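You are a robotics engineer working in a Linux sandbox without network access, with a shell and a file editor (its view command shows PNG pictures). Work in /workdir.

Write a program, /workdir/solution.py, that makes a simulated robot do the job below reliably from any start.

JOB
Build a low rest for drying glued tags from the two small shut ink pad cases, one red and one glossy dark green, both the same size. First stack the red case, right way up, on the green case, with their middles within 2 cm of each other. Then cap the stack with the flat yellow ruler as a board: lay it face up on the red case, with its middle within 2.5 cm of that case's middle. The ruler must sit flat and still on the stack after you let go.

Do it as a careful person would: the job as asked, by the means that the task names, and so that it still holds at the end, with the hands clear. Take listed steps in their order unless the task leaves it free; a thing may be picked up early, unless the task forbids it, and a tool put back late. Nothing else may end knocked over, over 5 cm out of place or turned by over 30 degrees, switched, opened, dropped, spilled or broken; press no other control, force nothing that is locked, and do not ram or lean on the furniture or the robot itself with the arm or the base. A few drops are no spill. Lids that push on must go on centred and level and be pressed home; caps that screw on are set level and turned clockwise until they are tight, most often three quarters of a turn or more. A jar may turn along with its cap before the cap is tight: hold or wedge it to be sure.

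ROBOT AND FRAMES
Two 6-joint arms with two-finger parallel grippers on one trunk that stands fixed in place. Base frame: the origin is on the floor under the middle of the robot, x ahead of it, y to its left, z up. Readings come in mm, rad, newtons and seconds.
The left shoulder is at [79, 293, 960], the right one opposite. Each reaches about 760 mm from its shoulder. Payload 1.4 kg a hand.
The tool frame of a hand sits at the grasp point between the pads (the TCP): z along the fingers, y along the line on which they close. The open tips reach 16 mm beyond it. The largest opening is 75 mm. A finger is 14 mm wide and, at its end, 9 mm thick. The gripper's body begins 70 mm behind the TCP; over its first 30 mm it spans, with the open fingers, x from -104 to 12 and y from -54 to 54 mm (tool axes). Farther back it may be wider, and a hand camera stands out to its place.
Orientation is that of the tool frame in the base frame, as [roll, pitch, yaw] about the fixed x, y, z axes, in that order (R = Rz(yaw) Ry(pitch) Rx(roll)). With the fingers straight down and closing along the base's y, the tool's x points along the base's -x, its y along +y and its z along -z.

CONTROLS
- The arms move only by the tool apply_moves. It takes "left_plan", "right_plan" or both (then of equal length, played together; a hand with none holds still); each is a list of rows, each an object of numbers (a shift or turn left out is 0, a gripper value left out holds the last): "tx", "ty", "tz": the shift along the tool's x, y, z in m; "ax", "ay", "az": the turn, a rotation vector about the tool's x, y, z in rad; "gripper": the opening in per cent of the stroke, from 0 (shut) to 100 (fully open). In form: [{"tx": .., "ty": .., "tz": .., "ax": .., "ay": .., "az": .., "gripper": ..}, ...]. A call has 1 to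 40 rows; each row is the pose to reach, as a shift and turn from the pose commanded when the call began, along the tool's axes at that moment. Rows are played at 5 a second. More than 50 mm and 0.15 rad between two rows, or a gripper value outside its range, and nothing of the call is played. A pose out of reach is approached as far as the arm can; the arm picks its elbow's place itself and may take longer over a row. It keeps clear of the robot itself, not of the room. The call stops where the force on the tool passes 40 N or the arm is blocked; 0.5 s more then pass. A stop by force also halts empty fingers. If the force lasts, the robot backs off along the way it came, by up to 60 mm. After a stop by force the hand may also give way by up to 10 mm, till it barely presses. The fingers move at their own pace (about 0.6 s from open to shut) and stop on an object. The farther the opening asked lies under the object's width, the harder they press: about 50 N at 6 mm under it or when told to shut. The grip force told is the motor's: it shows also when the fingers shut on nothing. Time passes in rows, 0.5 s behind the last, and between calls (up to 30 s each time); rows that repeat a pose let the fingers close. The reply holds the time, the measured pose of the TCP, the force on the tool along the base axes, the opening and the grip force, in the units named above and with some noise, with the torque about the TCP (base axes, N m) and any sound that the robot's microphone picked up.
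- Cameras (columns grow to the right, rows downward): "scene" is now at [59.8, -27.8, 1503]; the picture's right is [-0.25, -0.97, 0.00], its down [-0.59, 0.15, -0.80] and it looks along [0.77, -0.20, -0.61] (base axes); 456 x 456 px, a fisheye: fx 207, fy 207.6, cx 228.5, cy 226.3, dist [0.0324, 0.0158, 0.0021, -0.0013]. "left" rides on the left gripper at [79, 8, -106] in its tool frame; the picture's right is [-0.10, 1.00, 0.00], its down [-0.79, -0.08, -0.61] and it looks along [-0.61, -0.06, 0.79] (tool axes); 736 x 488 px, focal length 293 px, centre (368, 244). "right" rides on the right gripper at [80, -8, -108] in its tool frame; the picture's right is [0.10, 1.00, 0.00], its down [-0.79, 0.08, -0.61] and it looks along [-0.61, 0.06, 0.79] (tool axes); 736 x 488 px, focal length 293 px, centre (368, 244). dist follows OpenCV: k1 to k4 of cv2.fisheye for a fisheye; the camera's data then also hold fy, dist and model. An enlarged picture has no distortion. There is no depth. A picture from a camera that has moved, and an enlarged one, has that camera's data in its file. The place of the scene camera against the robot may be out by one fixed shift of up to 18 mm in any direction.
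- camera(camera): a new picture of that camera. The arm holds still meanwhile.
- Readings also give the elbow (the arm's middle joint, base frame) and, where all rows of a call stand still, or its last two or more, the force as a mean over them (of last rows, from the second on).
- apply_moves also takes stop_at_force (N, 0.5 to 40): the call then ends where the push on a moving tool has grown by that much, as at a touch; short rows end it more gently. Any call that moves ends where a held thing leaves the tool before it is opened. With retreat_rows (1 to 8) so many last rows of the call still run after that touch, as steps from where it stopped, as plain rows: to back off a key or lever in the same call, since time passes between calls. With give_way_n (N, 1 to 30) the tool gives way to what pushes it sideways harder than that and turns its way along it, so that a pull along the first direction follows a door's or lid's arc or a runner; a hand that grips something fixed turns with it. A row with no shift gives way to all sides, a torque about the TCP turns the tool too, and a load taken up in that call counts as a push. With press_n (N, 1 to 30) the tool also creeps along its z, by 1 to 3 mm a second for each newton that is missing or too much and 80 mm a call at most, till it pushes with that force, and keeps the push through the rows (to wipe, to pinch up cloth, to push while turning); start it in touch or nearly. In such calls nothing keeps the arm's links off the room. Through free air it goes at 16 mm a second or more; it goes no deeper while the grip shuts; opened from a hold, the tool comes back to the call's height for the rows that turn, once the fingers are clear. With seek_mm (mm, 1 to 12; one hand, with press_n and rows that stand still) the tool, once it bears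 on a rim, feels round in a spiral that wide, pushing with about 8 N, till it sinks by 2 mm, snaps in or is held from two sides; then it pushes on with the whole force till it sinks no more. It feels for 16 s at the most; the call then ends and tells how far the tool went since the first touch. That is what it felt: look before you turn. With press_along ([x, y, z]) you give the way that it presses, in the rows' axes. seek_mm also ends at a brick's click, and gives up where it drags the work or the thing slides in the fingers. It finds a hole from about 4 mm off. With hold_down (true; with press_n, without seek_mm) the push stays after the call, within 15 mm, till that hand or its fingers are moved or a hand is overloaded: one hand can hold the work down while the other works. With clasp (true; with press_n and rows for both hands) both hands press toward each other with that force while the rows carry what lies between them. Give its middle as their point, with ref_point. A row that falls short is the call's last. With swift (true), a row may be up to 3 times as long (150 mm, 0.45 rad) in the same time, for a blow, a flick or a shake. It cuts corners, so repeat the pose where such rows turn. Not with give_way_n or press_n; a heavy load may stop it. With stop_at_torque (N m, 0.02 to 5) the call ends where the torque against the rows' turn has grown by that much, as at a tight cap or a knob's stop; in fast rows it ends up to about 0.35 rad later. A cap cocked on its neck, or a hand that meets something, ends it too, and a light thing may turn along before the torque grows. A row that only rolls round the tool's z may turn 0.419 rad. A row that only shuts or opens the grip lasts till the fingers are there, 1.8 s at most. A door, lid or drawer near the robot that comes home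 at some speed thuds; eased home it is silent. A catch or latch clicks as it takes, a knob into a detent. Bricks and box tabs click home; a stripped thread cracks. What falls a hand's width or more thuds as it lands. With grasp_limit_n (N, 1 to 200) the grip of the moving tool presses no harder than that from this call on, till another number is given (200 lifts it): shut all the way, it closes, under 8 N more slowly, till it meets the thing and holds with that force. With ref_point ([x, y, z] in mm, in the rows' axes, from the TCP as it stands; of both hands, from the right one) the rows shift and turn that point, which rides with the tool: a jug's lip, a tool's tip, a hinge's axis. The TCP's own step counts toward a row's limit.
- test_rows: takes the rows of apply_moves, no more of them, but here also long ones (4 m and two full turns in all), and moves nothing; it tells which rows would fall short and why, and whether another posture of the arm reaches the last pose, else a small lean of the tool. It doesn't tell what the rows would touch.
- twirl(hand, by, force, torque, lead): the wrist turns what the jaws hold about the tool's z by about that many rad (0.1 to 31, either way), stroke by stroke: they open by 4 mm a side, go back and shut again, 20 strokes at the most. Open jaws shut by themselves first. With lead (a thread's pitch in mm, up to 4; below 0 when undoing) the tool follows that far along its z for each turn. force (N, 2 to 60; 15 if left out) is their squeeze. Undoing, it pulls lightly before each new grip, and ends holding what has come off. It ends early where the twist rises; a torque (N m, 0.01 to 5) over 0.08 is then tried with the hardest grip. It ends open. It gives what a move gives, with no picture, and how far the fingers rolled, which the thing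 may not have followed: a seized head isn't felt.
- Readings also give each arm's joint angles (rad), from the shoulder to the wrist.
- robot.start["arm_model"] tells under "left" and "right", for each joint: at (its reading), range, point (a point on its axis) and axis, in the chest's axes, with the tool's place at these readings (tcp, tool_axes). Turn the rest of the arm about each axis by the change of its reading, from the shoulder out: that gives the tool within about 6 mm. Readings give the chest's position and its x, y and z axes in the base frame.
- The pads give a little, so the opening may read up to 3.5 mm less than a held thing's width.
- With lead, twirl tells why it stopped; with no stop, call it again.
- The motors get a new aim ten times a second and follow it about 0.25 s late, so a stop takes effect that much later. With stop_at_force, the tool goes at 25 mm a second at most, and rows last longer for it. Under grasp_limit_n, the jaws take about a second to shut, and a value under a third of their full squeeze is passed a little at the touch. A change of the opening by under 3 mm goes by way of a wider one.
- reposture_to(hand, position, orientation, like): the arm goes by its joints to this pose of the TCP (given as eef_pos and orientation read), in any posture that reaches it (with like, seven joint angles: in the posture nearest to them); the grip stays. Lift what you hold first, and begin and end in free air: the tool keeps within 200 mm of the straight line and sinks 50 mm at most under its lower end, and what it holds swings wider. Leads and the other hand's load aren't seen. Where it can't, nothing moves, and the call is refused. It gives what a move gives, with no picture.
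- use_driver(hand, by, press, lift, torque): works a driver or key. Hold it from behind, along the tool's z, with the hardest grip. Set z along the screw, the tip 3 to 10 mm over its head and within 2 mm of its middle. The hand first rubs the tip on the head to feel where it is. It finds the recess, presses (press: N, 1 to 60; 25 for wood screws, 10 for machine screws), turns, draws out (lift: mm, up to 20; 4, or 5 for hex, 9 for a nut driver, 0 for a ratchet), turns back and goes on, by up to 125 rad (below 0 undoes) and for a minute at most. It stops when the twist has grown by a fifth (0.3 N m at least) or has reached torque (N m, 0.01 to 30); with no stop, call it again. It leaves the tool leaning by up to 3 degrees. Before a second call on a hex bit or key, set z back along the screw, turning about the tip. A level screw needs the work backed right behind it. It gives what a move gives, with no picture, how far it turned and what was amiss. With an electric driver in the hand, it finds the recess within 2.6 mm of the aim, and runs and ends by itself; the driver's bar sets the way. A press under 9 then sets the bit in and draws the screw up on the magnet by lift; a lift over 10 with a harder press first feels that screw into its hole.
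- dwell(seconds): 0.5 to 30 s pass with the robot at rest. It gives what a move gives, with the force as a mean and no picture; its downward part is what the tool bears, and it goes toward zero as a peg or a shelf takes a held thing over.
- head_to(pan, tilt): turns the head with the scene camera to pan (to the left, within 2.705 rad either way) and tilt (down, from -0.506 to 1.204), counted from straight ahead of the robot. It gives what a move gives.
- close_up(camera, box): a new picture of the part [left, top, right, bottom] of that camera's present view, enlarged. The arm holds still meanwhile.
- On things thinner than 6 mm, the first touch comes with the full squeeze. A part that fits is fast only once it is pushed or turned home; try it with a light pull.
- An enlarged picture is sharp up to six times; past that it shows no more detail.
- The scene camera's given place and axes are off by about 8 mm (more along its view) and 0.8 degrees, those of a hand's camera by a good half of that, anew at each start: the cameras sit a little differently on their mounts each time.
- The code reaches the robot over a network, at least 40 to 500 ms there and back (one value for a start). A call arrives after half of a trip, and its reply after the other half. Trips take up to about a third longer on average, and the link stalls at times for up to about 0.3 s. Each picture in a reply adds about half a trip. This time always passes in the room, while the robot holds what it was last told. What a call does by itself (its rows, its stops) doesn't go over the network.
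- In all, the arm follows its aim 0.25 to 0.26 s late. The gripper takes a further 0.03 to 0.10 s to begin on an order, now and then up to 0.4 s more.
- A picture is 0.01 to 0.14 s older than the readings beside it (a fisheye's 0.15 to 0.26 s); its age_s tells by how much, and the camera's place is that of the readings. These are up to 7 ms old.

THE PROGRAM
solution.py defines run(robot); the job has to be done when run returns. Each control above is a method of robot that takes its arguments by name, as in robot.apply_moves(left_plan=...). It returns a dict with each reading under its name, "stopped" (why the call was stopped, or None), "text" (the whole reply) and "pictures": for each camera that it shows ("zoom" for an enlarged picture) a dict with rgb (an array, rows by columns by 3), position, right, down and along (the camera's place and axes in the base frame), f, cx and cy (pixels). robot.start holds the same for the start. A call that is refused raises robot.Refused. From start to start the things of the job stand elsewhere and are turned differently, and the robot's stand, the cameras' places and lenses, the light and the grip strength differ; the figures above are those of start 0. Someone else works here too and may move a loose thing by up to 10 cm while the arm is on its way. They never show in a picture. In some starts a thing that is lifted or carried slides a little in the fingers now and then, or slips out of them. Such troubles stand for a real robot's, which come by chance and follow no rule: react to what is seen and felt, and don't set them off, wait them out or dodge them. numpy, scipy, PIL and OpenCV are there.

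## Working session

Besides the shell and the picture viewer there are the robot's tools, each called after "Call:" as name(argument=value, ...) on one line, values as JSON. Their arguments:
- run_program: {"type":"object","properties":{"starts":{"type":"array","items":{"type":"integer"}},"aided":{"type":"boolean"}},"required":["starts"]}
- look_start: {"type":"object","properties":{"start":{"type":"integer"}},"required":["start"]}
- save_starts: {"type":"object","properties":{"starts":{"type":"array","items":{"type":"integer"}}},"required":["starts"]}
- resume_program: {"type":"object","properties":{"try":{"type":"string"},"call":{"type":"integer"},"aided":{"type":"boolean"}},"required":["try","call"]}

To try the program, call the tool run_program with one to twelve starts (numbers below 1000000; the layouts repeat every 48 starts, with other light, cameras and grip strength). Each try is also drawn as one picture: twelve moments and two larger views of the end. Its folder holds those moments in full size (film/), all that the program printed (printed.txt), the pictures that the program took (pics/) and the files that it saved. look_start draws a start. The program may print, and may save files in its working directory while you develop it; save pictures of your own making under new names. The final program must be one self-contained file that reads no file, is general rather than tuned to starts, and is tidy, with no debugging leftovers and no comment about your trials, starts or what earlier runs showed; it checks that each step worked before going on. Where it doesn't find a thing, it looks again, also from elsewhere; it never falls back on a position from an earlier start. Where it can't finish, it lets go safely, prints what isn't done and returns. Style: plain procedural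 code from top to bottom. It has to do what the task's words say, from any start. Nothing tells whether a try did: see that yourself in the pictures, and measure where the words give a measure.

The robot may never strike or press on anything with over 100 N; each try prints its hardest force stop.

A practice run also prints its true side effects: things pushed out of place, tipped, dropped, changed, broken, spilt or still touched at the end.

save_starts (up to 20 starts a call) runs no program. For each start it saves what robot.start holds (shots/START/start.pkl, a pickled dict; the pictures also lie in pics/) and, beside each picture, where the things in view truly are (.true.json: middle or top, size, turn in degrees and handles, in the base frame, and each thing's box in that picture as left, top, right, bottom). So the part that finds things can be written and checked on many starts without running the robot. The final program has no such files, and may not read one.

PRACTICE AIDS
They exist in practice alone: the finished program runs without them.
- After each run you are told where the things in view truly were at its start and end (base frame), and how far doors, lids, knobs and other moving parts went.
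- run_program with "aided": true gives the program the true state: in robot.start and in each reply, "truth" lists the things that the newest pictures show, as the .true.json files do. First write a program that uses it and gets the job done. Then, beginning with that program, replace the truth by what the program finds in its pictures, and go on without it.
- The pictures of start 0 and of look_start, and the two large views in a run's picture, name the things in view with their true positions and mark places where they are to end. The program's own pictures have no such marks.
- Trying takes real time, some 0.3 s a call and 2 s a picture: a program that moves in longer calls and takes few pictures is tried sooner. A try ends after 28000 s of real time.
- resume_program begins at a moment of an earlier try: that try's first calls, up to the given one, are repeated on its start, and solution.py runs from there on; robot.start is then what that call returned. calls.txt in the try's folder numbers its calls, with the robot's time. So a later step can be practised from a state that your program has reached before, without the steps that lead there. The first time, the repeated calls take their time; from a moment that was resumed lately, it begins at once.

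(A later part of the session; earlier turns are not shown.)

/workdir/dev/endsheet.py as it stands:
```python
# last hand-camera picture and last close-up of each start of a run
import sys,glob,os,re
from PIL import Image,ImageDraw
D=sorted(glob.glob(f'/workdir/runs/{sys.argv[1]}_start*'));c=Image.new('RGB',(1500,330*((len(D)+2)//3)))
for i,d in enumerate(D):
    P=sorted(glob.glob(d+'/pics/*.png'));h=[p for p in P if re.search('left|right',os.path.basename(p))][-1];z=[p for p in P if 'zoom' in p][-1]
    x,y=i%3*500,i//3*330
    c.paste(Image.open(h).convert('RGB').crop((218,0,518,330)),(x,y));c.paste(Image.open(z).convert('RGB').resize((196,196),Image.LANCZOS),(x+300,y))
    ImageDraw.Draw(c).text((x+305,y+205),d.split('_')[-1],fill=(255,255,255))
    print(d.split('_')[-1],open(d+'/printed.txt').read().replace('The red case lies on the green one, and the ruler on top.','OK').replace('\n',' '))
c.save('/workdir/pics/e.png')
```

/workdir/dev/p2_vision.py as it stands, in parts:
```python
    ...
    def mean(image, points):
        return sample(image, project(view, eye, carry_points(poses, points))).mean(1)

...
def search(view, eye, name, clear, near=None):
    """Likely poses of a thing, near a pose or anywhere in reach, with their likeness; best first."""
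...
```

Call:
run_program(starts=[653,645,660,624,627,630,634,638,642,648,656,667], aided=false)

```text
start 653: the program ran to its end; ended at 259 s after 173 calls; force stops 0; side effects: none; picture: runs/048_start653/film.png
truly, at the start (base frame, mm): ink pad middle [657.0, 48.0, 768.0], turned 166.0 degrees; ink pad middle [641.0, -163.0, 768.0], turned -150.0 degrees; ruler middle [503.0, 88.0, 761.0], turned -115.0 degrees; card scrap middle [481.0, 361.0, 760.0], turned -31.0 degrees; green ink pad lid middle [640.0, -161.0, 778.0], turned to -0.0 degrees (shut 0.0, open 150.0); black card strip middle [599.0, 282.0, 760.0]; red ink pad lid middle [657.0, 50.0, 778.0], turned to -0.0 degrees (shut 0.0, open 150.0); gift tag middle [371.0, 470.0, 760.0], turned 53.0 degrees; patterned paper strip middle [672.0, 245.0, 761.0]
truly, at the end (base frame, mm): ink pad middle [644.0, -165.0, 788.0], turned -162.0 degrees; ink pad middle [642.0, -164.0, 768.0], turned -150.0 degrees; ruler middle [644.0, -165.0, 801.0], turned -151.0 degrees; gift tag middle [261.0, 587.0, 760.0], turned 57.0 degrees; gift tag middle [311.0, 523.0, 760.0], turned 40.0 degrees; journal card middle [318.0, 672.0, 760.0], turned -52.0 degrees; journal card middle [392.0, 612.0, 760.0], turned -40.0 degrees; gift tag middle [371.0, 470.0, 760.0], turned 53.0 degrees; journal card middle [456.0, 541.0, 760.0], turned -49.0 degrees; rubber stamp middle [484.0, 683.0, 773.0], turned -50.0 degrees; pencil middle [403.0, 827.0, 764.0], turned 43.0 degrees; pencil middle [435.0, 810.0, 764.0], turned 47.0 degrees; rubber stamp middle [537.0, 630.0, 773.0], turned -41.0 degrees; corner rounder lever middle [587.0, 510.0, 809.0], turned to -0.0 degrees (shut 0.0,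 open 16.0); card scrap middle [481.0, 361.0, 760.0], turned -31.0 degrees; corner rounder punch middle [594.0, 517.0, 791.0], slid to -0.0 (shut 0.0, open 7.0)
truly, parts that move: green ink pad lid turns from 0 (shut) to 150 (open) degrees: -0 at the start, -0 to -0 on the way, -0 at the end; red ink pad lid turns from 0 (shut) to 150 (open) degrees: -0 at the start, -0 to -0 on the way, -0 at the end; corner rounder lever turns from 0 (shut) to 16 (open) degrees: -0 at the start, -0 to -0 on the way, -0 at the end; punch pliers handle turns from 0 (shut) to 19 (open) degrees: -0 at the start, -0 to -0 on the way, -0 at the end; finished flipbook cover turns from 0 (shut) to 160 (open) degrees: -0 at the start, -0 to -0 on the way, -0 at the end; finished flipbook flap turns from -8 (shut) to 150 (open) degrees: -0 at the start, -0 to -0 on the way, -0 at the end; closure flap turns from 0 (shut) to 178 (open) degrees: 163 at the start, 163 to 163 on the way, 163 at the end; corner rounder punch slides from 0 (shut) to 7 (open) mm: -0 at the start, -0 to -0 on the way, -0 at the end
The red case lies on the green one, and the ruler on top.

start 645: the program ran to its end; ended at 260 s after 193 calls; force stops 0; side effects: none; picture: runs/048_start645/film.png
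truly, at the start (base frame, mm): ink pad middle [611.0, 57.0, 768.0], turned -67.0 degrees; ink pad middle [709.0, -119.0, 768.0], turned 155.0 degrees; ruler middle [498.0, 154.0, 761.0], turned -139.0 degrees; card scrap middle [445.0, 396.0, 760.0], turned -31.0 degrees; black card strip middle [564.0, 317.0, 760.0]; red ink pad lid middle [609.0, 56.0, 778.0], turned to -0.0 degrees (shut 0.0, open 150.0); patterned paper strip middle [637.0, 281.0, 761.0]; gift tag middle [336.0, 506.0, 760.0], turned 53.0 degrees; corner rounder lever middle [552.0, 545.0, 809.0], turned to -0.0 degrees (shut 0.0, open 16.0); journal card middle [420.0, 576.0, 760.0], turned -49.0 degrees; corner rounder middle [541.0, 534.0, 783.0], turned -45.0 degrees
truly, at the end (base frame, mm): ink pad middle [714.0, -119.0, 788.0], turned 15.0 degrees; ink pad middle [709.0, -118.0, 768.0], turned 155.0 degrees; ruler middle [715.0, -133.0, 801.0], turned -149.0 degrees; gift tag middle [226.0, 622.0, 760.0], turned 57.0 degrees; gift tag middle [276.0, 559.0, 760.0], turned 40.0 degrees; journal card middle [283.0, 707.0, 760.0], turned -52.0 degrees; gift tag middle [336.0, 506.0, 760.0], turned 53.0 degrees; journal card middle [357.0, 647.0, 760.0], turned -40.0 degrees; journal card middle [420.0, 576.0, 760.0], turned -49.0 degrees; rubber stamp middle [449.0, 718.0, 773.0], turned -50.0 degrees; rubber stamp middle [502.0, 665.0, 773.0], turned -41.0 degrees; card scrap middle [445.0, 396.0, 760.0], turned -31.0 degrees; corner rounder lever middle [552.0, 545.0, 809.0], turned to -0.0 degrees (shut 0.0, open 16.0); pencil middle [367.0, 863.0, 764.0], turned 43.0 degrees; pencil middle [399.0, 845.0, 764.0], turned 47.0 degrees; corner rounder middle [541.0, 534.0, 783.0],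 turned -45.0 degrees
truly, parts that move: red ink pad lid turns from 0 (shut) to 150 (open) degrees: -0 at the start, -0 to 36.6 on the way, -0 at the end; corner rounder lever turns from 0 (shut) to 16 (open) degrees: -0 at the start, -0 to -0 on the way, -0 at the end; green ink pad lid turns from 0 (shut) to 150 (open) degrees: -0 at the start, -0 to -0 on the way, -0 at the end; punch pliers handle turns from 0 (shut) to 19 (open) degrees: -0 at the start, -0 to -0 on the way, -0 at the end; finished flipbook cover turns from 0 (shut) to 160 (open) degrees: -0 at the start, -0 to -0 on the way, -0 at the end; finished flipbook flap turns from -8 (shut) to 150 (open) degrees: -0 at the start, -0 to -0 on the way, -0 at the end; closure flap turns from 0 (shut) to 178 (open) degrees: 163 at the start, 163 to 163 on the way, 163 at the end; corner rounder punch slides from 0 (shut) to 7 (open) mm: -0 at the start, -0 to -0 on the way, -0 at the end
The red case doesn't sit well in the fingers; laying it down for a new grip.
Lost hold of the ruler.
The red case lies on the green one, and the ruler on top.

start 660: the program ran to its end; ended at 249 s after 173 calls; force stops 0; side effects: none; picture: runs/048_start660/film.png
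truly, at the start (base frame, mm): ink pad middle [634.0, -11.0, 768.0], turned -86.0 degrees; ink pad middle [726.0, -69.0, 768.0], turned 73.0 degrees; ruler middle [413.0, 141.0, 761.0], turned 89.0 degrees; black card strip middle [529.0, 282.0, 760.0]; card scrap middle [410.0, 361.0, 760.0], turned -31.0 degrees; patterned paper strip middle [601.0, 245.0, 761.0]; red ink pad lid middle [632.0, -11.0, 778.0], turned to -0.0 degrees (shut 0.0, open 150.0); gift tag middle [301.0, 470.0, 760.0], turned 53.0 degrees; white chenille tie middle [628.0, 383.0, 763.0]; white chenille tie middle [654.0, 393.0, 777.0]; corner rounder lever middle [517.0, 510.0, 809.0], turned to -0.0 degrees (shut 0.0, open 16.0); corner rounder middle [506.0, 499.0, 783.0], turned -45.0 degrees; finished flipbook cover middle [668.0, 394.0, 772.0], turned to -0.0 degrees (shut 0.0, open 160.0); finished flipbook middle [677.0, 387.0, 768.0], turned -45.0 degrees; journal card middle [385.0, 541.0, 760.0], turned -49.0 degrees; finished flipbook flap middle [695.0, 381.0, 770.0], turned to -0.0 degrees (shut -8.0, open 150.0)
truly, at the end (base frame, mm): ink pad middle [733.0, -65.0, 788.0], turned -162.0 degrees; ink pad middle [726.0, -68.0, 768.0], turned 73.0 degrees; ruler middle [742.0, -68.0, 801.0], turned 23.0 degrees; gift tag middle [240.0, 523.0, 760.0], turned 40.0 degrees; gift tag middle [191.0, 587.0, 760.0], turned 57.0 degrees; journal card middle [322.0, 612.0, 760.0], turned -40.0 degrees; gift tag middle [301.0, 470.0, 760.0], turned 53.0 degrees; journal card middle [247.0, 672.0, 760.0], turned -52.0 degrees; journal card middle [385.0, 541.0, 760.0], turned -49.0 degrees; rubber stamp middle [414.0, 682.0, 773.0], turned -50.0 degrees; rubber stamp middle [467.0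, 629.0, 773.0], turned -41.0 degrees; corner rounder lever middle [517.0, 510.0, 809.0], turned to -0.0 degrees (shut 0.0, open 16.0); card scrap middle [410.0, 361.0, 760.0], turned -31.0 degrees; corner rounder middle [506.0, 499.0, 783.0], turned -45.0 degrees; pencil middle [364.0, 810.0, 764.0], turned 47.0 degrees; pencil middle [332.0, 827.0, 764.0], turned 43.0 degrees
truly, parts that move: red ink pad lid turns from 0 (shut) to 150 (open) degrees: -0 at the start, -0 to -0 on the way, -0 at the end; corner rounder lever turns from 0 (shut) to 16 (open) degrees: -0 at the start, -0 to -0 on the way, -0 at the end; finished flipbook cover turns from 0 (shut) to 160 (open) degrees: -0 at the start, -0 to -0 on the way, -0 at the end; finished flipbook flap turns from -8 (shut) to 150 (open) degrees: -0 at the start, -0 to -0 on the way, -0 at the end; green ink pad lid turns from 0 (shut) to 150 (open) degrees: -0 at the start, -0 to -0 on the way, -0 at the end; punch pliers handle turns from 0 (shut) to 19 (open) degrees: -0 at the start, -0 to -0 on the way, -0 at the end; corner rounder punch slides from 0 (shut) to 7 (open) mm: -0 at the start, -0 to -0 on the way, -0 at the end; closure flap turns from 0 (shut) to 178 (open) degrees: 163 at the start, 163 to 163 on the way, 163 at the end
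The red case lies on the green one, and the ruler on top.

start 624: the program ran to its end; ended at 256 s after 161 calls; force stops 0; side effects: none; picture: runs/048_start624/film.png
truly, at the start (base frame, mm): ink pad middle [483.0, 45.0, 768.0], turned -40.0 degrees; ink pad middle [704.0, -59.0, 768.0], turned 44.0 degrees; ruler middle [530.0, 107.0, 761.0], turned 136.0 degrees; card scrap middle [445.0, 325.0, 760.0], turned -31.0 degrees; red ink pad lid middle [482.0, 43.0, 778.0], turned to -0.0 degrees (shut 0.0, open 150.0); black card strip middle [564.0, 246.0, 760.0]; gift tag middle [336.0, 435.0, 760.0], turned 53.0 degrees; patterned paper strip middle [637.0, 210.0, 761.0]; corner rounder lever middle [552.0, 474.0, 809.0], turned to -0.0 degrees (shut 0.0, open 16.0); corner rounder middle [541.0, 463.0, 783.0], turned -45.0 degrees; journal card middle [421.0, 506.0, 760.0], turned -49.0 degrees; white chenille tie middle [663.0, 348.0, 763.0]; finished flipbook cover middle [703.0, 359.0, 772.0], turned to -0.0 degrees (shut 0.0, open 160.0); finished flipbook middle [713.0, 352.0, 768.0], turned -45.0 degrees; gift tag middle [226.0, 552.0, 760.0], turned 57.0 degrees; green ink pad lid middle [706.0, -61.0, 778.0], turned to -0.0 degrees (shut 0.0, open 150.0)
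truly, at the end (base frame, mm): ink pad middle [707.0, -60.0, 788.0], turned -157.0 degrees; ink pad middle [704.0, -59.0, 768.0], turned 44.0 degrees; ruler middle [710.0, -61.0, 801.0], turned 148.0 degrees; gift tag middle [226.0, 552.0, 760.0], turned 57.0 degrees; journal card middle [283.0, 637.0, 760.0], turned -52.0 degrees; gift tag middle [276.0, 488.0, 760.0], turned 40.0 degrees; journal card middle [357.0, 576.0, 760.0], turned -40.0 degrees; gift tag middle [336.0, 435.0, 760.0], turned 53.0 degrees; journal card middle [421.0, 506.0, 760.0], turned -49.0 degrees; rubber stamp middle [449.0, 647.0, 773.0], turned -50.0 degrees; pencil middle [367.0, 792.0, 764.0], turned 43.0 degrees; pencil middle [399.0, 774.0, 764.0], turned 47.0 degrees; rubber stamp middle [502.0, 594.0, 773.0], turned -41.0 degrees; corner rounder lever middle [552.0, 474.0, 809.0], turned to -0.0 degrees (shut 0.0, open 16.0); card scrap middle [445.0, 325.0, 760.0], turned -31.0 degrees; corner rounder middle [541.0, 463.0, 783.0], turned -45.0 degrees
truly, parts that move: red ink pad lid turns from 0 (shut) to 150 (open) degrees: -0 at the start, -0 to -0 on the way, -0 at the end; corner rounder lever turns from 0 (shut) to 16 (open) degrees: -0 at the start, -0 to -0 on the way, -0 at the end; finished flipbook cover turns from 0 (shut) to 160 (open) degrees: -0 at the start, -0 to -0 on the way, -0 at the end; green ink pad lid turns from 0 (shut) to 150 (open) degrees: -0 at the start, -0 to -0 on the way, -0 at the end; finished flipbook flap turns from -8 (shut) to 150 (open) degrees: -0 at the start, -0 to -0 on the way, -0 at the end; punch pliers handle turns from 0 (shut) to 19 (open) degrees: -0 at the start, -0 to -0 on the way, -0 at the end; white flipbook page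 turns from 0 (shut) to 125 (open) degrees: -0 at the start, -0 to -0 on the way, -0 at the end; brown flipbook page turns from 0 (shut) to 125 (open) degrees: -0 at the start, -0 to -0 on the way, -0 at the end
The red case lies on the green one, and the ruler on top.

start 627: the program ran to its end; ended at 143 s after 117 calls; force stops 0; side effects: none; picture: runs/048_start627/film.png
truly, at the start (base frame, mm): ink pad middle [532.0, 43.0, 768.0], turned -100.0 degrees; ink pad middle [679.0, -49.0, 768.0], turned -104.0 degrees; ruler middle [378.0, 271.0, 761.0], turned -52.0 degrees; red ink pad lid middle [530.0, 44.0, 778.0], turned to -0.0 degrees (shut 0.0, open 150.0); black card strip middle [529.0, 352.0, 760.0]; card scrap middle [410.0, 431.0, 760.0], turned -31.0 degrees; patterned paper strip middle [601.0, 316.0, 761.0]; gift tag middle [300.0, 541.0, 760.0], turned 53.0 degrees; white chenille tie middle [628.0, 454.0, 763.0]
truly, at the end (base frame, mm): ink pad middle [682.0, -48.0, 788.0], turned -154.0 degrees; ink pad middle [679.0, -49.0, 768.0], turned -104.0 degrees; ruler middle [687.0, -50.0, 801.0], turned -33.0 degrees; gift tag middle [240.0, 594.0, 760.0], turned 40.0 degrees; gift tag middle [300.0, 541.0, 760.0], turned 53.0 degrees; journal card middle [321.0, 682.0, 760.0], turned -40.0 degrees; journal card middle [385.0, 612.0, 760.0], turned -49.0 degrees; journal card middle [247.0, 743.0, 760.0], turned -52.0 degrees; rubber stamp middle [413.0, 753.0, 773.0], turned -50.0 degrees; card scrap middle [410.0, 431.0, 760.0], turned -31.0 degrees; corner rounder lever middle [516.0, 580.0, 809.0], turned to -0.0 degrees (shut 0.0, open 16.0); rubber stamp middle [466.0, 700.0, 773.0], turned -41.0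 degrees; corner rounder middle [505.0, 569.0, 783.0], turned -45.0 degrees; pencil middle [364.0, 880.0, 764.0], turned 47.0 degrees
truly, parts that move: red ink pad lid turns from 0 (shut) to 150 (open) degrees: -0 at the start, -0 to -0 on the way, -0 at the end; corner rounder lever turns from 0 (shut) to 16 (open) degrees: -0 at the start, -0 to -0 on the way, -0 at the end; corner rounder punch slides from 0 (shut) to 7 (open) mm: -0 at the start, -0 to -0 on the way, -0 at the end; green ink pad lid turns from 0 (shut) to 150 (open) degrees: -0 at the start, -0 to -0 on the way, -0 at the end; punch pliers handle turns from 0 (shut) to 19 (open) degrees: -0 at the start, -0 to -0 on the way, -0 at the end; finished flipbook cover turns from 0 (shut) to 160 (open) degrees: -0 at the start, -0 to -0 on the way, -0 at the end; white flipbook page turns from 0 (shut) to 125 (open) degrees: -0 at the start, -0 to -0 on the way, -0 at the end; closure flap turns from 0 (shut) to 178 (open) degrees: 163 at the start, 163 to 163 on the way, 163 at the end
The red case lies on the green one, and the ruler on top.

start 630: the program ran to its end; ended at 140 s after 113 calls; force stops 0; side effects: none; picture: runs/048_start630/film.png
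truly, at the start (base frame, mm): ink pad middle [519.0, -175.0, 768.0], turned 124.0 degrees; ink pad middle [620.0, -112.0, 768.0], turned 91.0 degrees; ruler middle [422.0, 71.0, 761.0], turned 54.0 degrees; red ink pad lid middle [521.0, -174.0, 778.0], turned to -0.0 degrees (shut 0.0, open 150.0); card scrap middle [375.0, 325.0, 760.0], turned -31.0 degrees; black card strip middle [493.0, 246.0, 760.0]; green ink pad lid middle [622.0, -112.0, 778.0], turned to -0.0 degrees (shut 0.0, open 150.0); patterned paper strip middle [566.0, 210.0, 761.0]; gift tag middle [265.0, 435.0, 760.0], turned 53.0 degrees
truly, at the end (base frame, mm): ink pad middle [624.0, -110.0, 788.0], turned 176.0 degrees; ink pad middle [620.0, -113.0, 768.0], turned 91.0 degrees; ruler middle [623.0, -111.0, 801.0], turned 41.0 degrees; journal card middle [286.0, 576.0, 760.0], turned -40.0 degrees; journal card middle [212.0, 636.0, 760.0], turned -52.0 degrees; gift tag middle [156.0, 552.0, 760.0], turned 57.0 degrees; gift tag middle [205.0, 488.0, 760.0], turned 40.0 degrees; journal card middle [350.0, 506.0, 760.0], turned -49.0 degrees; gift tag middle [265.0, 435.0, 760.0], turned 53.0 degrees; rubber stamp middle [378.0, 647.0, 773.0], turned -50.0 degrees; rubber stamp middle [431.0, 594.0, 773.0], turned -41.0 degrees; corner rounder lever middle [481.0, 474.0, 809.0], turned to -0.0 degrees (shut 0.0, open 16.0); pencil middle [329.0, 774.0, 764.0], turned 47.0 degrees; pencil middle [297.0, 792.0, 764.0], turned 43.0 degrees; corner rounder middle [470.0, 463.0, 783.0], turned -45.0 degrees; card scrap middle [375.0, 325.0, 760.0], turned -31.0 degrees
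truly, parts that move: red ink pad lid turns from 0 (shut) to 150 (open) degrees: -0 at the start, -0 to -0 on the way, -0 at the end; green ink pad lid turns from 0 (shut) to 150 (open) degrees: -0 at the start, -0 to -0 on the way, -0 at the end; corner rounder lever turns from 0 (shut) to 16 (open) degrees: -0 at the start, -0 to -0 on the way, -0 at the end; embosser lever turns from 0 (shut) to 28 (open) degrees: -0 at the start, -0 to -0 on the way, -0 at the end; upper embosser die slides from 0 (shut) to 8 (open) mm: -0 at the start, -0 to -0 on the way, -0 at the end; punch pliers handle turns from 0 (shut) to 19 (open) degrees: -0 at the start, -0 to -0 on the way, -0 at the end; corner rounder punch slides from 0 (shut) to 7 (open) mm: -0 at the start, -0 to -0 on the way, -0 at the end
The red case lies on the green one, and the ruler on top.

start 634: the program ran to its end; ended at 145 s after 109 calls; force stops 0; side effects: none; picture: runs/048_start634/film.png
truly, at the start (base frame, mm): ink pad middle [512.0, -6.0, 768.0], turned 82.0 degrees; ink pad middle [671.0, -173.0, 768.0], turned 46.0 degrees; ruler middle [346.0, 110.0, 761.0], turned 11.0 degrees; red ink pad lid middle [514.0, -6.0, 778.0], turned to -0.0 degrees (shut 0.0, open 150.0); black card strip middle [529.0, 282.0, 760.0]; card scrap middle [410.0, 361.0, 760.0], turned -31.0 degrees; patterned paper strip middle [601.0, 245.0, 761.0]; white chenille tie middle [628.0, 383.0, 763.0]; white chenille tie middle [654.0, 393.0, 777.0]; finished flipbook cover middle [668.0, 394.0, 772.0], turned to -0.0 degrees (shut 0.0, open 160.0); green ink pad lid middle [673.0, -175.0, 778.0], turned to -0.0 degrees (shut 0.0, open 150.0); corner rounder middle [506.0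, 499.0, 783.0], turned -45.0 degrees; finished flipbook middle [677.0, 387.0, 768.0], turned -45.0 degrees; finished flipbook flap middle [695.0, 381.0, 770.0], turned to -0.0 degrees (shut -8.0, open 150.0)
truly, at the end (base frame, mm): ink pad middle [679.0, -175.0, 788.0], turned 22.0 degrees; ink pad middle [671.0, -173.0, 768.0], turned 46.0 degrees; ruler middle [678.0, -176.0, 801.0], turned 13.0 degrees; gift tag middle [191.0, 587.0, 760.0], turned 57.0 degrees; gift tag middle [240.0, 523.0, 760.0], turned 40.0 degrees; journal card middle [322.0, 612.0, 760.0], turned -40.0 degrees; journal card middle [247.0, 672.0, 760.0], turned -52.0 degrees; gift tag middle [301.0, 470.0, 760.0], turned 53.0 degrees; journal card middle [385.0, 541.0, 760.0], turned -49.0 degrees; rubber stamp middle [414.0, 682.0, 773.0], turned -50.0 degrees; rubber stamp middle [467.0, 629.0, 773.0], turned -41.0 degrees; corner rounder lever middle [517.0, 510.0, 809.0], turned to -0.0 degrees (shut 0.0, open 16.0); pencil middle [364.0, 810.0, 764.0], turned 47.0 degrees; pencil middle [332.0, 827.0, 764.0], turned 43.0 degrees; card scrap middle [410.0, 361.0, 760.0], turned -31.0 degrees; corner rounder middle [506.0, 499.0, 783.0], turned -45.0 degrees
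truly, parts that move: red ink pad lid turns from 0 (shut) to 150 (open) degrees: -0 at the start, -0 to -0 on the way, -0 at the end; finished flipbook cover turns from 0 (shut) to 160 (open) degrees: -0 at the start, -0 to -0 on the way, -0 at the end; green ink pad lid turns from 0 (shut) to 150 (open) degrees: -0 at the start, -0 to -0 on the way, -0 at the end; finished flipbook flap turns from -8 (shut) to 150 (open) degrees: -0 at the start, -0 to -0 on the way, -0 at the end; corner rounder lever turns from 0 (shut) to 16 (open) degrees: -0 at the start, -0 to -0 on the way, -0 at the end; punch pliers handle turns from 0 (shut) to 19 (open) degrees: -0 at the start, -0 to -0 on the way, -0 at the end
The red case lies on the green one, and the ruler on top.

start 638: the program ran to its end; ended at 170 s after 116 calls; force stops 0; side effects: none; picture: runs/048_start638/film.png
truly, at the start (base frame, mm): ink pad middle [552.0, -110.0, 768.0], turned -140.0 degrees; ink pad middle [700.0, -69.0, 768.0], turned 101.0 degrees; ruler middle [441.0, 150.0, 761.0], turned 120.0 degrees; red ink pad lid middle [550.0, -109.0, 778.0], turned to -0.0 degrees (shut 0.0, open 150.0); green ink pad lid middle [702.0, -69.0, 778.0], turned to -0.0 degrees (shut 0.0, open 150.0); card scrap middle [481.0, 361.0, 760.0], turned -31.0 degrees; black card strip middle [599.0, 282.0, 760.0]; gift tag middle [371.0, 470.0, 760.0], turned 53.0 degrees; patterned paper strip middle [672.0, 245.0, 761.0]
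truly, at the end (base frame, mm): ink pad middle [702.0, -69.0, 788.0], turned -159.0 degrees; ink pad middle [700.0, -69.0, 768.0], turned 101.0 degrees; ruler middle [709.0, -73.0, 801.0], turned 151.0 degrees; gift tag middle [262.0, 587.0, 760.0], turned 57.0 degrees; gift tag middle [311.0, 523.0, 760.0], turned 40.0 degrees; journal card middle [318.0, 672.0, 760.0], turned -52.0 degrees; journal card middle [392.0, 612.0, 760.0], turned -40.0 degrees; gift tag middle [371.0, 470.0, 760.0], turned 53.0 degrees; journal card middle [456.0, 541.0, 760.0], turned -49.0 degrees; rubber stamp middle [484.0, 682.0, 773.0], turned -50.0 degrees; pencil middle [403.0, 827.0, 764.0], turned 43.0 degrees; pencil middle [435.0, 810.0, 764.0], turned 47.0 degrees; rubber stamp middle [537.0, 629.0, 773.0], turned -41.0 degrees; card scrap middle [481.0, 361.0, 760.0], turned -31.0 degrees; corner rounder lever middle [587.0, 510.0, 809.0], turned to -0.0 degrees (shut 0.0, open 16.0); corner rounder middle [576.0, 499.0, 783.0], turned -45.0 degrees
truly, parts that move: red ink pad lid turns from 0 (shut) to 150 (open) degrees: -0 at the start, -0 to -0 on the way, -0 at the end; green ink pad lid turns from 0 (shut) to 150 (open) degrees: -0 at the start, -0 to -0 on the way, -0 at the end; corner rounder lever turns from 0 (shut) to 16 (open) degrees: -0 at the start, -0 to -0 on the way, -0 at the end; corner rounder punch slides from 0 (shut) to 7 (open) mm: -0 at the start, -0 to -0 on the way, -0 at the end; punch pliers handle turns from 0 (shut) to 19 (open) degrees: -0 at the start, -0 to -0 on the way, -0 at the end; finished flipbook cover turns from 0 (shut) to 160 (open) degrees: -0 at the start, -0 to -0 on the way, -0 at the end; white flipbook page turns from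 0 (shut) to 125 (open) degrees: -0 at the start, -0 to -0 on the way, -0 at the end; closure flap turns from 0 (shut) to 178 (open) degrees: 163 at the start, 163 to 163 on the way, 163 at the end
The red case lies on the green one, and the ruler on top.

start 642: the program ran to its end; ended at 179 s after 127 calls; force stops 0; side effects: none; picture: runs/048_start642/film.png
truly, at the start (base frame, mm): ink pad middle [397.0, -86.0, 768.0], turned 138.0 degrees; ink pad middle [532.0, -148.0, 768.0], turned 50.0 degrees; ruler middle [351.0, 110.0, 761.0], turned -145.0 degrees; red ink pad lid middle [398.0, -84.0, 778.0], turned to -0.0 degrees (shut 0.0, open 150.0); green ink pad lid middle [533.0, -150.0, 778.0], turned to -0.0 degrees (shut 0.0, open 150.0); black card strip middle [493.0, 246.0, 760.0]; card scrap middle [375.0, 325.0, 760.0], turned -31.0 degrees; patterned paper strip middle [566.0, 210.0, 761.0]; white chenille tie middle [593.0, 348.0, 763.0]; white chenille tie middle [619.0, 358.0, 777.0]; corner rounder lever middle [481.0, 474.0, 809.0], turned to -0.0 degrees (shut 0.0, open 16.0); corner rounder middle [470.0, 463.0, 783.0], turned -45.0 degrees; finished flipbook cover middle [633.0, 358.0, 772.0], turned to -0.0 degrees (shut 0.0, open 160.0); finished flipbook middle [642.0, 352.0, 768.0], turned -45.0 degrees
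truly, at the end (base frame, mm): ink pad middle [534.0, -148.0, 788.0], turned 134.0 degrees; ink pad middle [533.0, -147.0, 768.0], turned 50.0 degrees; ruler middle [532.0, -149.0, 801.0], turned -145.0 degrees; journal card middle [286.0, 576.0, 760.0], turned -40.0 degrees; journal card middle [212.0, 636.0, 760.0], turned -52.0 degrees; gift tag middle [156.0, 552.0, 760.0], turned 57.0 degrees; gift tag middle [205.0, 488.0, 760.0], turned 40.0 degrees; journal card middle [350.0, 506.0, 760.0], turned -49.0 degrees; gift tag middle [265.0, 435.0, 760.0], turned 53.0 degrees; rubber stamp middle [378.0, 647.0, 773.0], turned -50.0 degrees; rubber stamp middle [431.0, 594.0, 773.0], turned -41.0 degrees; pencil middle [329.0, 774.0, 764.0], turned 47.0 degrees; corner rounder lever middle [481.0, 474.0, 809.0], turned to -0.0 degrees (shut 0.0, open 16.0); pencil middle [297.0, 792.0, 764.0], turned 43.0 degrees; corner rounder middle [470.0, 463.0, 783.0], turned -45.0 degrees; card scrap middle [375.0, 325.0, 760.0], turned -31.0 degrees
truly, parts that move: red ink pad lid turns from 0 (shut) to 150 (open) degrees: -0 at the start, -0 to -0 on the way, -0 at the end; green ink pad lid turns from 0 (shut) to 150 (open) degrees: -0 at the start, -0 to -0 on the way, -0 at the end; corner rounder lever turns from 0 (shut) to 16 (open) degrees: -0 at the start, -0 to -0 on the way, -0 at the end; finished flipbook cover turns from 0 (shut) to 160 (open) degrees: -0 at the start, -0 to -0 on the way, -0 at the end; punch pliers handle turns from 0 (shut) to 19 (open) degrees: -0 at the start, -0 to -0 on the way, -0 at the end; corner rounder punch slides from 0 (shut) to 7 (open) mm: -0 at the start, -0 to -0 on the way, -0 at the end
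The red case lies on the green one, and the ruler on top.

start 648: the program ran to its end; ended at 149 s after 110 calls; force stops 0; side effects: none; picture: runs/048_start648/film.png
truly, at the start (base frame, mm): ink pad middle [548.0, -33.0, 768.0], turned 11.0 degrees; ink pad middle [670.0, 49.0, 768.0], turned -62.0 degrees; ruler middle [412.0, 125.0, 761.0], turned 59.0 degrees; card scrap middle [445.0, 396.0, 760.0], turned -31.0 degrees; red ink pad lid middle [548.0, -35.0, 778.0], turned to -0.0 degrees (shut 0.0, open 150.0); black card strip middle [564.0, 317.0, 760.0]; gift tag middle [336.0, 506.0, 760.0], turned 53.0 degrees; patterned paper strip middle [637.0, 280.0, 761.0]; green ink pad lid middle [668.0, 48.0, 778.0], turned to -0.0 degrees (shut 0.0, open 150.0)
truly, at the end (base frame, mm): ink pad middle [675.0, 47.0, 788.0], turned -21.0 degrees; ink pad middle [670.0, 48.0, 768.0], turned -61.0 degrees; ruler middle [660.0, 38.0, 801.0], turned 30.0 degrees; gift tag middle [276.0, 559.0, 760.0], turned 40.0 degrees; gift tag middle [226.0, 622.0, 760.0], turned 57.0 degrees; gift tag middle [336.0, 506.0, 760.0], turned 53.0 degrees; journal card middle [357.0, 647.0, 760.0], turned -40.0 degrees; journal card middle [283.0, 707.0, 760.0], turned -52.0 degrees; journal card middle [421.0, 576.0, 760.0], turned -49.0 degrees; rubber stamp middle [449.0, 718.0, 773.0], turned -50.0 degrees; rubber stamp middle [502.0, 665.0, 773.0], turned -41.0 degrees; card scrap middle [445.0, 396.0, 760.0], turned -31.0 degrees; corner rounder lever middle [552.0, 545.0, 809.0], turned to -0.0 degrees (shut 0.0, open 16.0); corner rounder middle [541.0, 534.0, 783.0], turned -45.0 degrees; pencil middle [368.0, 863.0, 764.0],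 turned 43.0 degrees
truly, parts that move: red ink pad lid turns from 0 (shut) to 150 (open) degrees: -0 at the start, -0 to -0 on the way, -0 at the end; green ink pad lid turns from 0 (shut) to 150 (open) degrees: -0 at the start, -0 to -0 on the way, -0 at the end; corner rounder lever turns from 0 (shut) to 16 (open) degrees: -0 at the start, -0 to -0 on the way, -0 at the end; punch pliers handle turns from 0 (shut) to 19 (open) degrees: -0 at the start, -0 to -0 on the way, -0 at the end; closure flap turns from 0 (shut) to 178 (open) degrees: 163 at the start, 163 to 163 on the way, 163 at the end; finished flipbook flap turns from -8 (shut) to 150 (open) degrees: -0 at the start, -0 to -0 on the way, -0 at the end; finished flipbook cover turns from 0 (shut) to 160 (open) degrees: -0 at the start, -0 to -0 on the way, -0 at the end; black flipbook cover turns from 0 (shut) to 178 (open) degrees: -0 at the start, -0 to -0 on the way, -0 at the end
The red case lies on the green one, and the ruler on top.

start 656: the program ran to its end; ended at 319 s after 210 calls; force stops 0; side effects: none; picture: runs/048_start656/film.png
truly, at the start (base frame, mm): ink pad middle [471.0, 42.0, 768.0], turned -5.0 degrees; ink pad middle [723.0, -121.0, 768.0], turned 36.0 degrees; ruler middle [453.0, 170.0, 761.0], turned -45.0 degrees; red ink pad lid middle [471.0, 40.0, 778.0], turned to -0.0 degrees (shut 0.0, open 150.0); black card strip middle [493.0, 317.0, 760.0]; patterned paper strip middle [566.0, 280.0, 761.0]; card scrap middle [375.0, 396.0, 760.0], turned -31.0 degrees; white chenille tie middle [593.0, 418.0, 763.0]; white chenille tie middle [619.0, 428.0, 777.0]; finished flipbook cover middle [633.0, 429.0, 772.0], turned to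 -0.0 degrees (shut 0.0, open 160.0); finished flipbook middle [642.0, 423.0, 768.0], turned -45.0 degrees; finished flipbook flap middle [659.0, 417.0, 770.0], turned to -0.0 degrees (shut -8.0, open 150.0); corner rounder lever middle [481.0, 545.0, 809.0], turned to -0.0 degrees (shut 0.0, open 16.0); corner rounder middle [470.0, 534.0, 783.0], turned -45.0 degrees
truly, at the end (base frame, mm): ink pad middle [725.0, -122.0, 788.0], turned 12.0 degrees; ink pad middle [723.0, -121.0, 768.0], turned 36.0 degrees; ruler middle [727.0, -127.0, 801.0], turned -163.0 degrees; gift tag middle [205.0, 559.0, 760.0], turned 40.0 degrees; gift tag middle [265.0, 506.0, 760.0], turned 53.0 degrees; journal card middle [286.0, 647.0, 760.0], turned -40.0 degrees; journal card middle [350.0, 576.0, 760.0], turned -49.0 degrees; journal card middle [212.0, 707.0, 760.0], turned -52.0 degrees; rubber stamp middle [378.0, 718.0, 773.0], turned -50.0 degrees; rubber stamp middle [431.0, 665.0, 773.0], turned -41.0 degrees; corner rounder lever middle [481.0, 545.0, 809.0], turned to -0.0 degrees (shut 0.0, open 16.0); card scrap middle [375.0, 396.0, 760.0], turned -31.0 degrees; corner rounder middle [470.0, 534.0, 783.0], turned -45.0 degrees; pencil middle [329.0, 845.0, 764.0], turned 47.0 degrees; black card strip middle [493.0, 317.0, 760.0]
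truly, parts that move: red ink pad lid turns from 0 (shut) to 150 (open) degrees: -0 at the start, -0 to -0 on the way, -0 at the end; finished flipbook cover turns from 0 (shut) to 160 (open) degrees: -0 at the start, -0 to -0 on the way, -0 at the end; finished flipbook flap turns from -8 (shut) to 150 (open) degrees: -0 at the start, -0 to -0 on the way, -0 at the end; corner rounder lever turns from 0 (shut) to 16 (open) degrees: -0 at the start, -0 to -0 on the way, -0 at the end; green ink pad lid turns from 0 (shut) to 150 (open) degrees: -0 at the start, -0 to -0 on the way, -0 at the end; corner rounder punch slides from 0 (shut) to 7 (open) mm: -0 at the start, -0 to -0 on the way, -0 at the end; punch pliers handle turns from 0 (shut) to 19 (open) degrees: -0 at the start, -0 to -0 on the way, -0 at the end; closure flap turns from 0 (shut) to 178 (open) degrees: 163 at the start, 163 to 163 on the way, 163 at the end
Lost hold of the ruler.
The red case lies on the green one, and the ruler on top.

start 667: the program ran to its end; ended at 186 s after 121 calls; force stops 0; side effects: none; picture: runs/048_start667/film.png
truly, at the start (base frame, mm): ink pad middle [455.0, -93.0, 768.0], turned 11.0 degrees; ink pad middle [633.0, -63.0, 768.0], turned 132.0 degrees; ruler middle [396.0, 129.0, 761.0], turned -57.0 degrees; red ink pad lid middle [455.0, -95.0, 778.0], turned to -0.0 degrees (shut 0.0, open 150.0); card scrap middle [445.0, 325.0, 760.0], turned -31.0 degrees; green ink pad lid middle [634.0, -62.0, 778.0], turned to -0.0 degrees (shut 0.0, open 150.0); black card strip middle [564.0, 246.0, 760.0]; gift tag middle [336.0, 435.0, 760.0], turned 53.0 degrees; patterned paper strip middle [637.0, 210.0, 761.0]; gift tag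 middle [276.0, 488.0, 760.0], turned 40.0 degrees; journal card middle [421.0, 506.0, 760.0], turned -49.0 degrees; corner rounder lever middle [552.0, 474.0, 809.0], turned to -0.0 degrees (shut 0.0, open 16.0)
truly, at the end (base frame, mm): ink pad middle [637.0, -63.0, 788.0], turned 17.0 degrees; ink pad middle [633.0, -63.0, 768.0], turned 132.0 degrees; ruler middle [638.0, -65.0, 801.0], turned -133.0 degrees; gift tag middle [226.0, 552.0, 760.0], turned 57.0 degrees; journal card middle [283.0, 636.0, 760.0], turned -52.0 degrees; gift tag middle [276.0, 488.0, 760.0], turned 40.0 degrees; journal card middle [357.0, 576.0, 760.0], turned -40.0 degrees; gift tag middle [336.0, 435.0, 760.0], turned 53.0 degrees; journal card middle [421.0, 506.0, 760.0], turned -49.0 degrees; rubber stamp middle [449.0, 647.0, 773.0], turned -50.0 degrees; pencil middle [368.0, 792.0, 764.0], turned 43.0 degrees; pencil middle [400.0, 774.0, 764.0], turned 47.0 degrees; rubber stamp middle [502.0, 594.0, 773.0], turned -41.0 degrees; corner rounder lever middle [552.0, 474.0, 809.0], turned to -0.0 degrees (shut 0.0, open 16.0); corner rounder middle [541.0, 463.0, 783.0], turned -45.0 degrees; card scrap middle [445.0, 325.0, 760.0], turned -31.0 degrees
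truly, parts that move: red ink pad lid turns from 0 (shut) to 150 (open) degrees: -0 at the start, -0 to -0 on the way, -0 at the end; green ink pad lid turns from 0 (shut) to 150 (open) degrees: -0 at the start, -0 to -0 on the way, -0 at the end; corner rounder lever turns from 0 (shut) to 16 (open) degrees: -0 at the start, -0 to -0 on the way, -0 at the end; punch pliers handle turns from 0 (shut) to 19 (open) degrees: -0 at the start, -0 to -0 on the way, -0 at the end; corner rounder punch slides from 0 (shut) to 7 (open) mm: -0 at the start, -0 to -0 on the way, -0 at the end
The red case lies on the green one, and the ruler on top.
```

```bash
cd /workdir/dev; python endsheet.py 048; python - <<'EOF'
import glob,re,numpy as np
R=[]
for f in sorted(glob.glob('/workdir/runs/0[234]*/notes.txt')):
    t=open(f).read().splitlines()
    s=[l for l in t if 'SURVEY' in l];tr=[l for l in t if 'truth' in l]
    if not s or not tr: continue
    m=re.search(r'gaps \[([\d.]+), ([\d.]+)\]',s[-1])
    P=re.findall(r'(ink p|ruler) \[([-\d.]+), ([-\d.]+), ([-\d.]+)\]',tr[-1])
    d={round(float(p[3])):np.array(p[1:3],float) for p in P}
    if m and {768,788,801}<=set(d):
        R.append((float(m[1]),np.linalg.norm(d[788]-d[768]),float(m[2]),np.linalg.norm(d[801]-d[788])))
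R=np.array(R);print(len(R));np.set_printoptions(precision=1,suppress=True)
for i in(0,2):
    e=R[:,i+1]-R[:,i];print('true-est mean %.1f sd %.1f max %.1f'%(e.mean(),e.std(),e.max()),'true max',R[:,i+1].max());print(R[np.argsort(-R[:,i+1])[:8]][:,i:i+2].T)
EOF
```

```text
start624 OK 
start627 OK 
start630 OK 
start634 OK 
start638 OK 
start642 OK 
start645 The red case doesn't sit well in the fingers; laying it down for a new grip. Lost hold of the ruler. OK 
start648 OK 
start653 OK 
start656 Lost hold of the ruler. OK 
start660 OK 
start667 OK 
77
true-est mean 0.2 sd 0.8 max 3.9 true max 16.55294535724685
[[14.3 14.1  7.9  6.6  6.4  6.6  6.4  2.4]
 [16.6 13.9  7.8  7.3  7.2  6.7  6.4  6.3]]
true-est mean 0.1 sd 0.6 max 1.3 true max 18.788294228055936
[[18.5 10.7  9.7  7.3  8.1  6.   6.7  5.9]
 [18.8 12.   9.2  7.8  7.6  6.7  6.7  6.3]]
```

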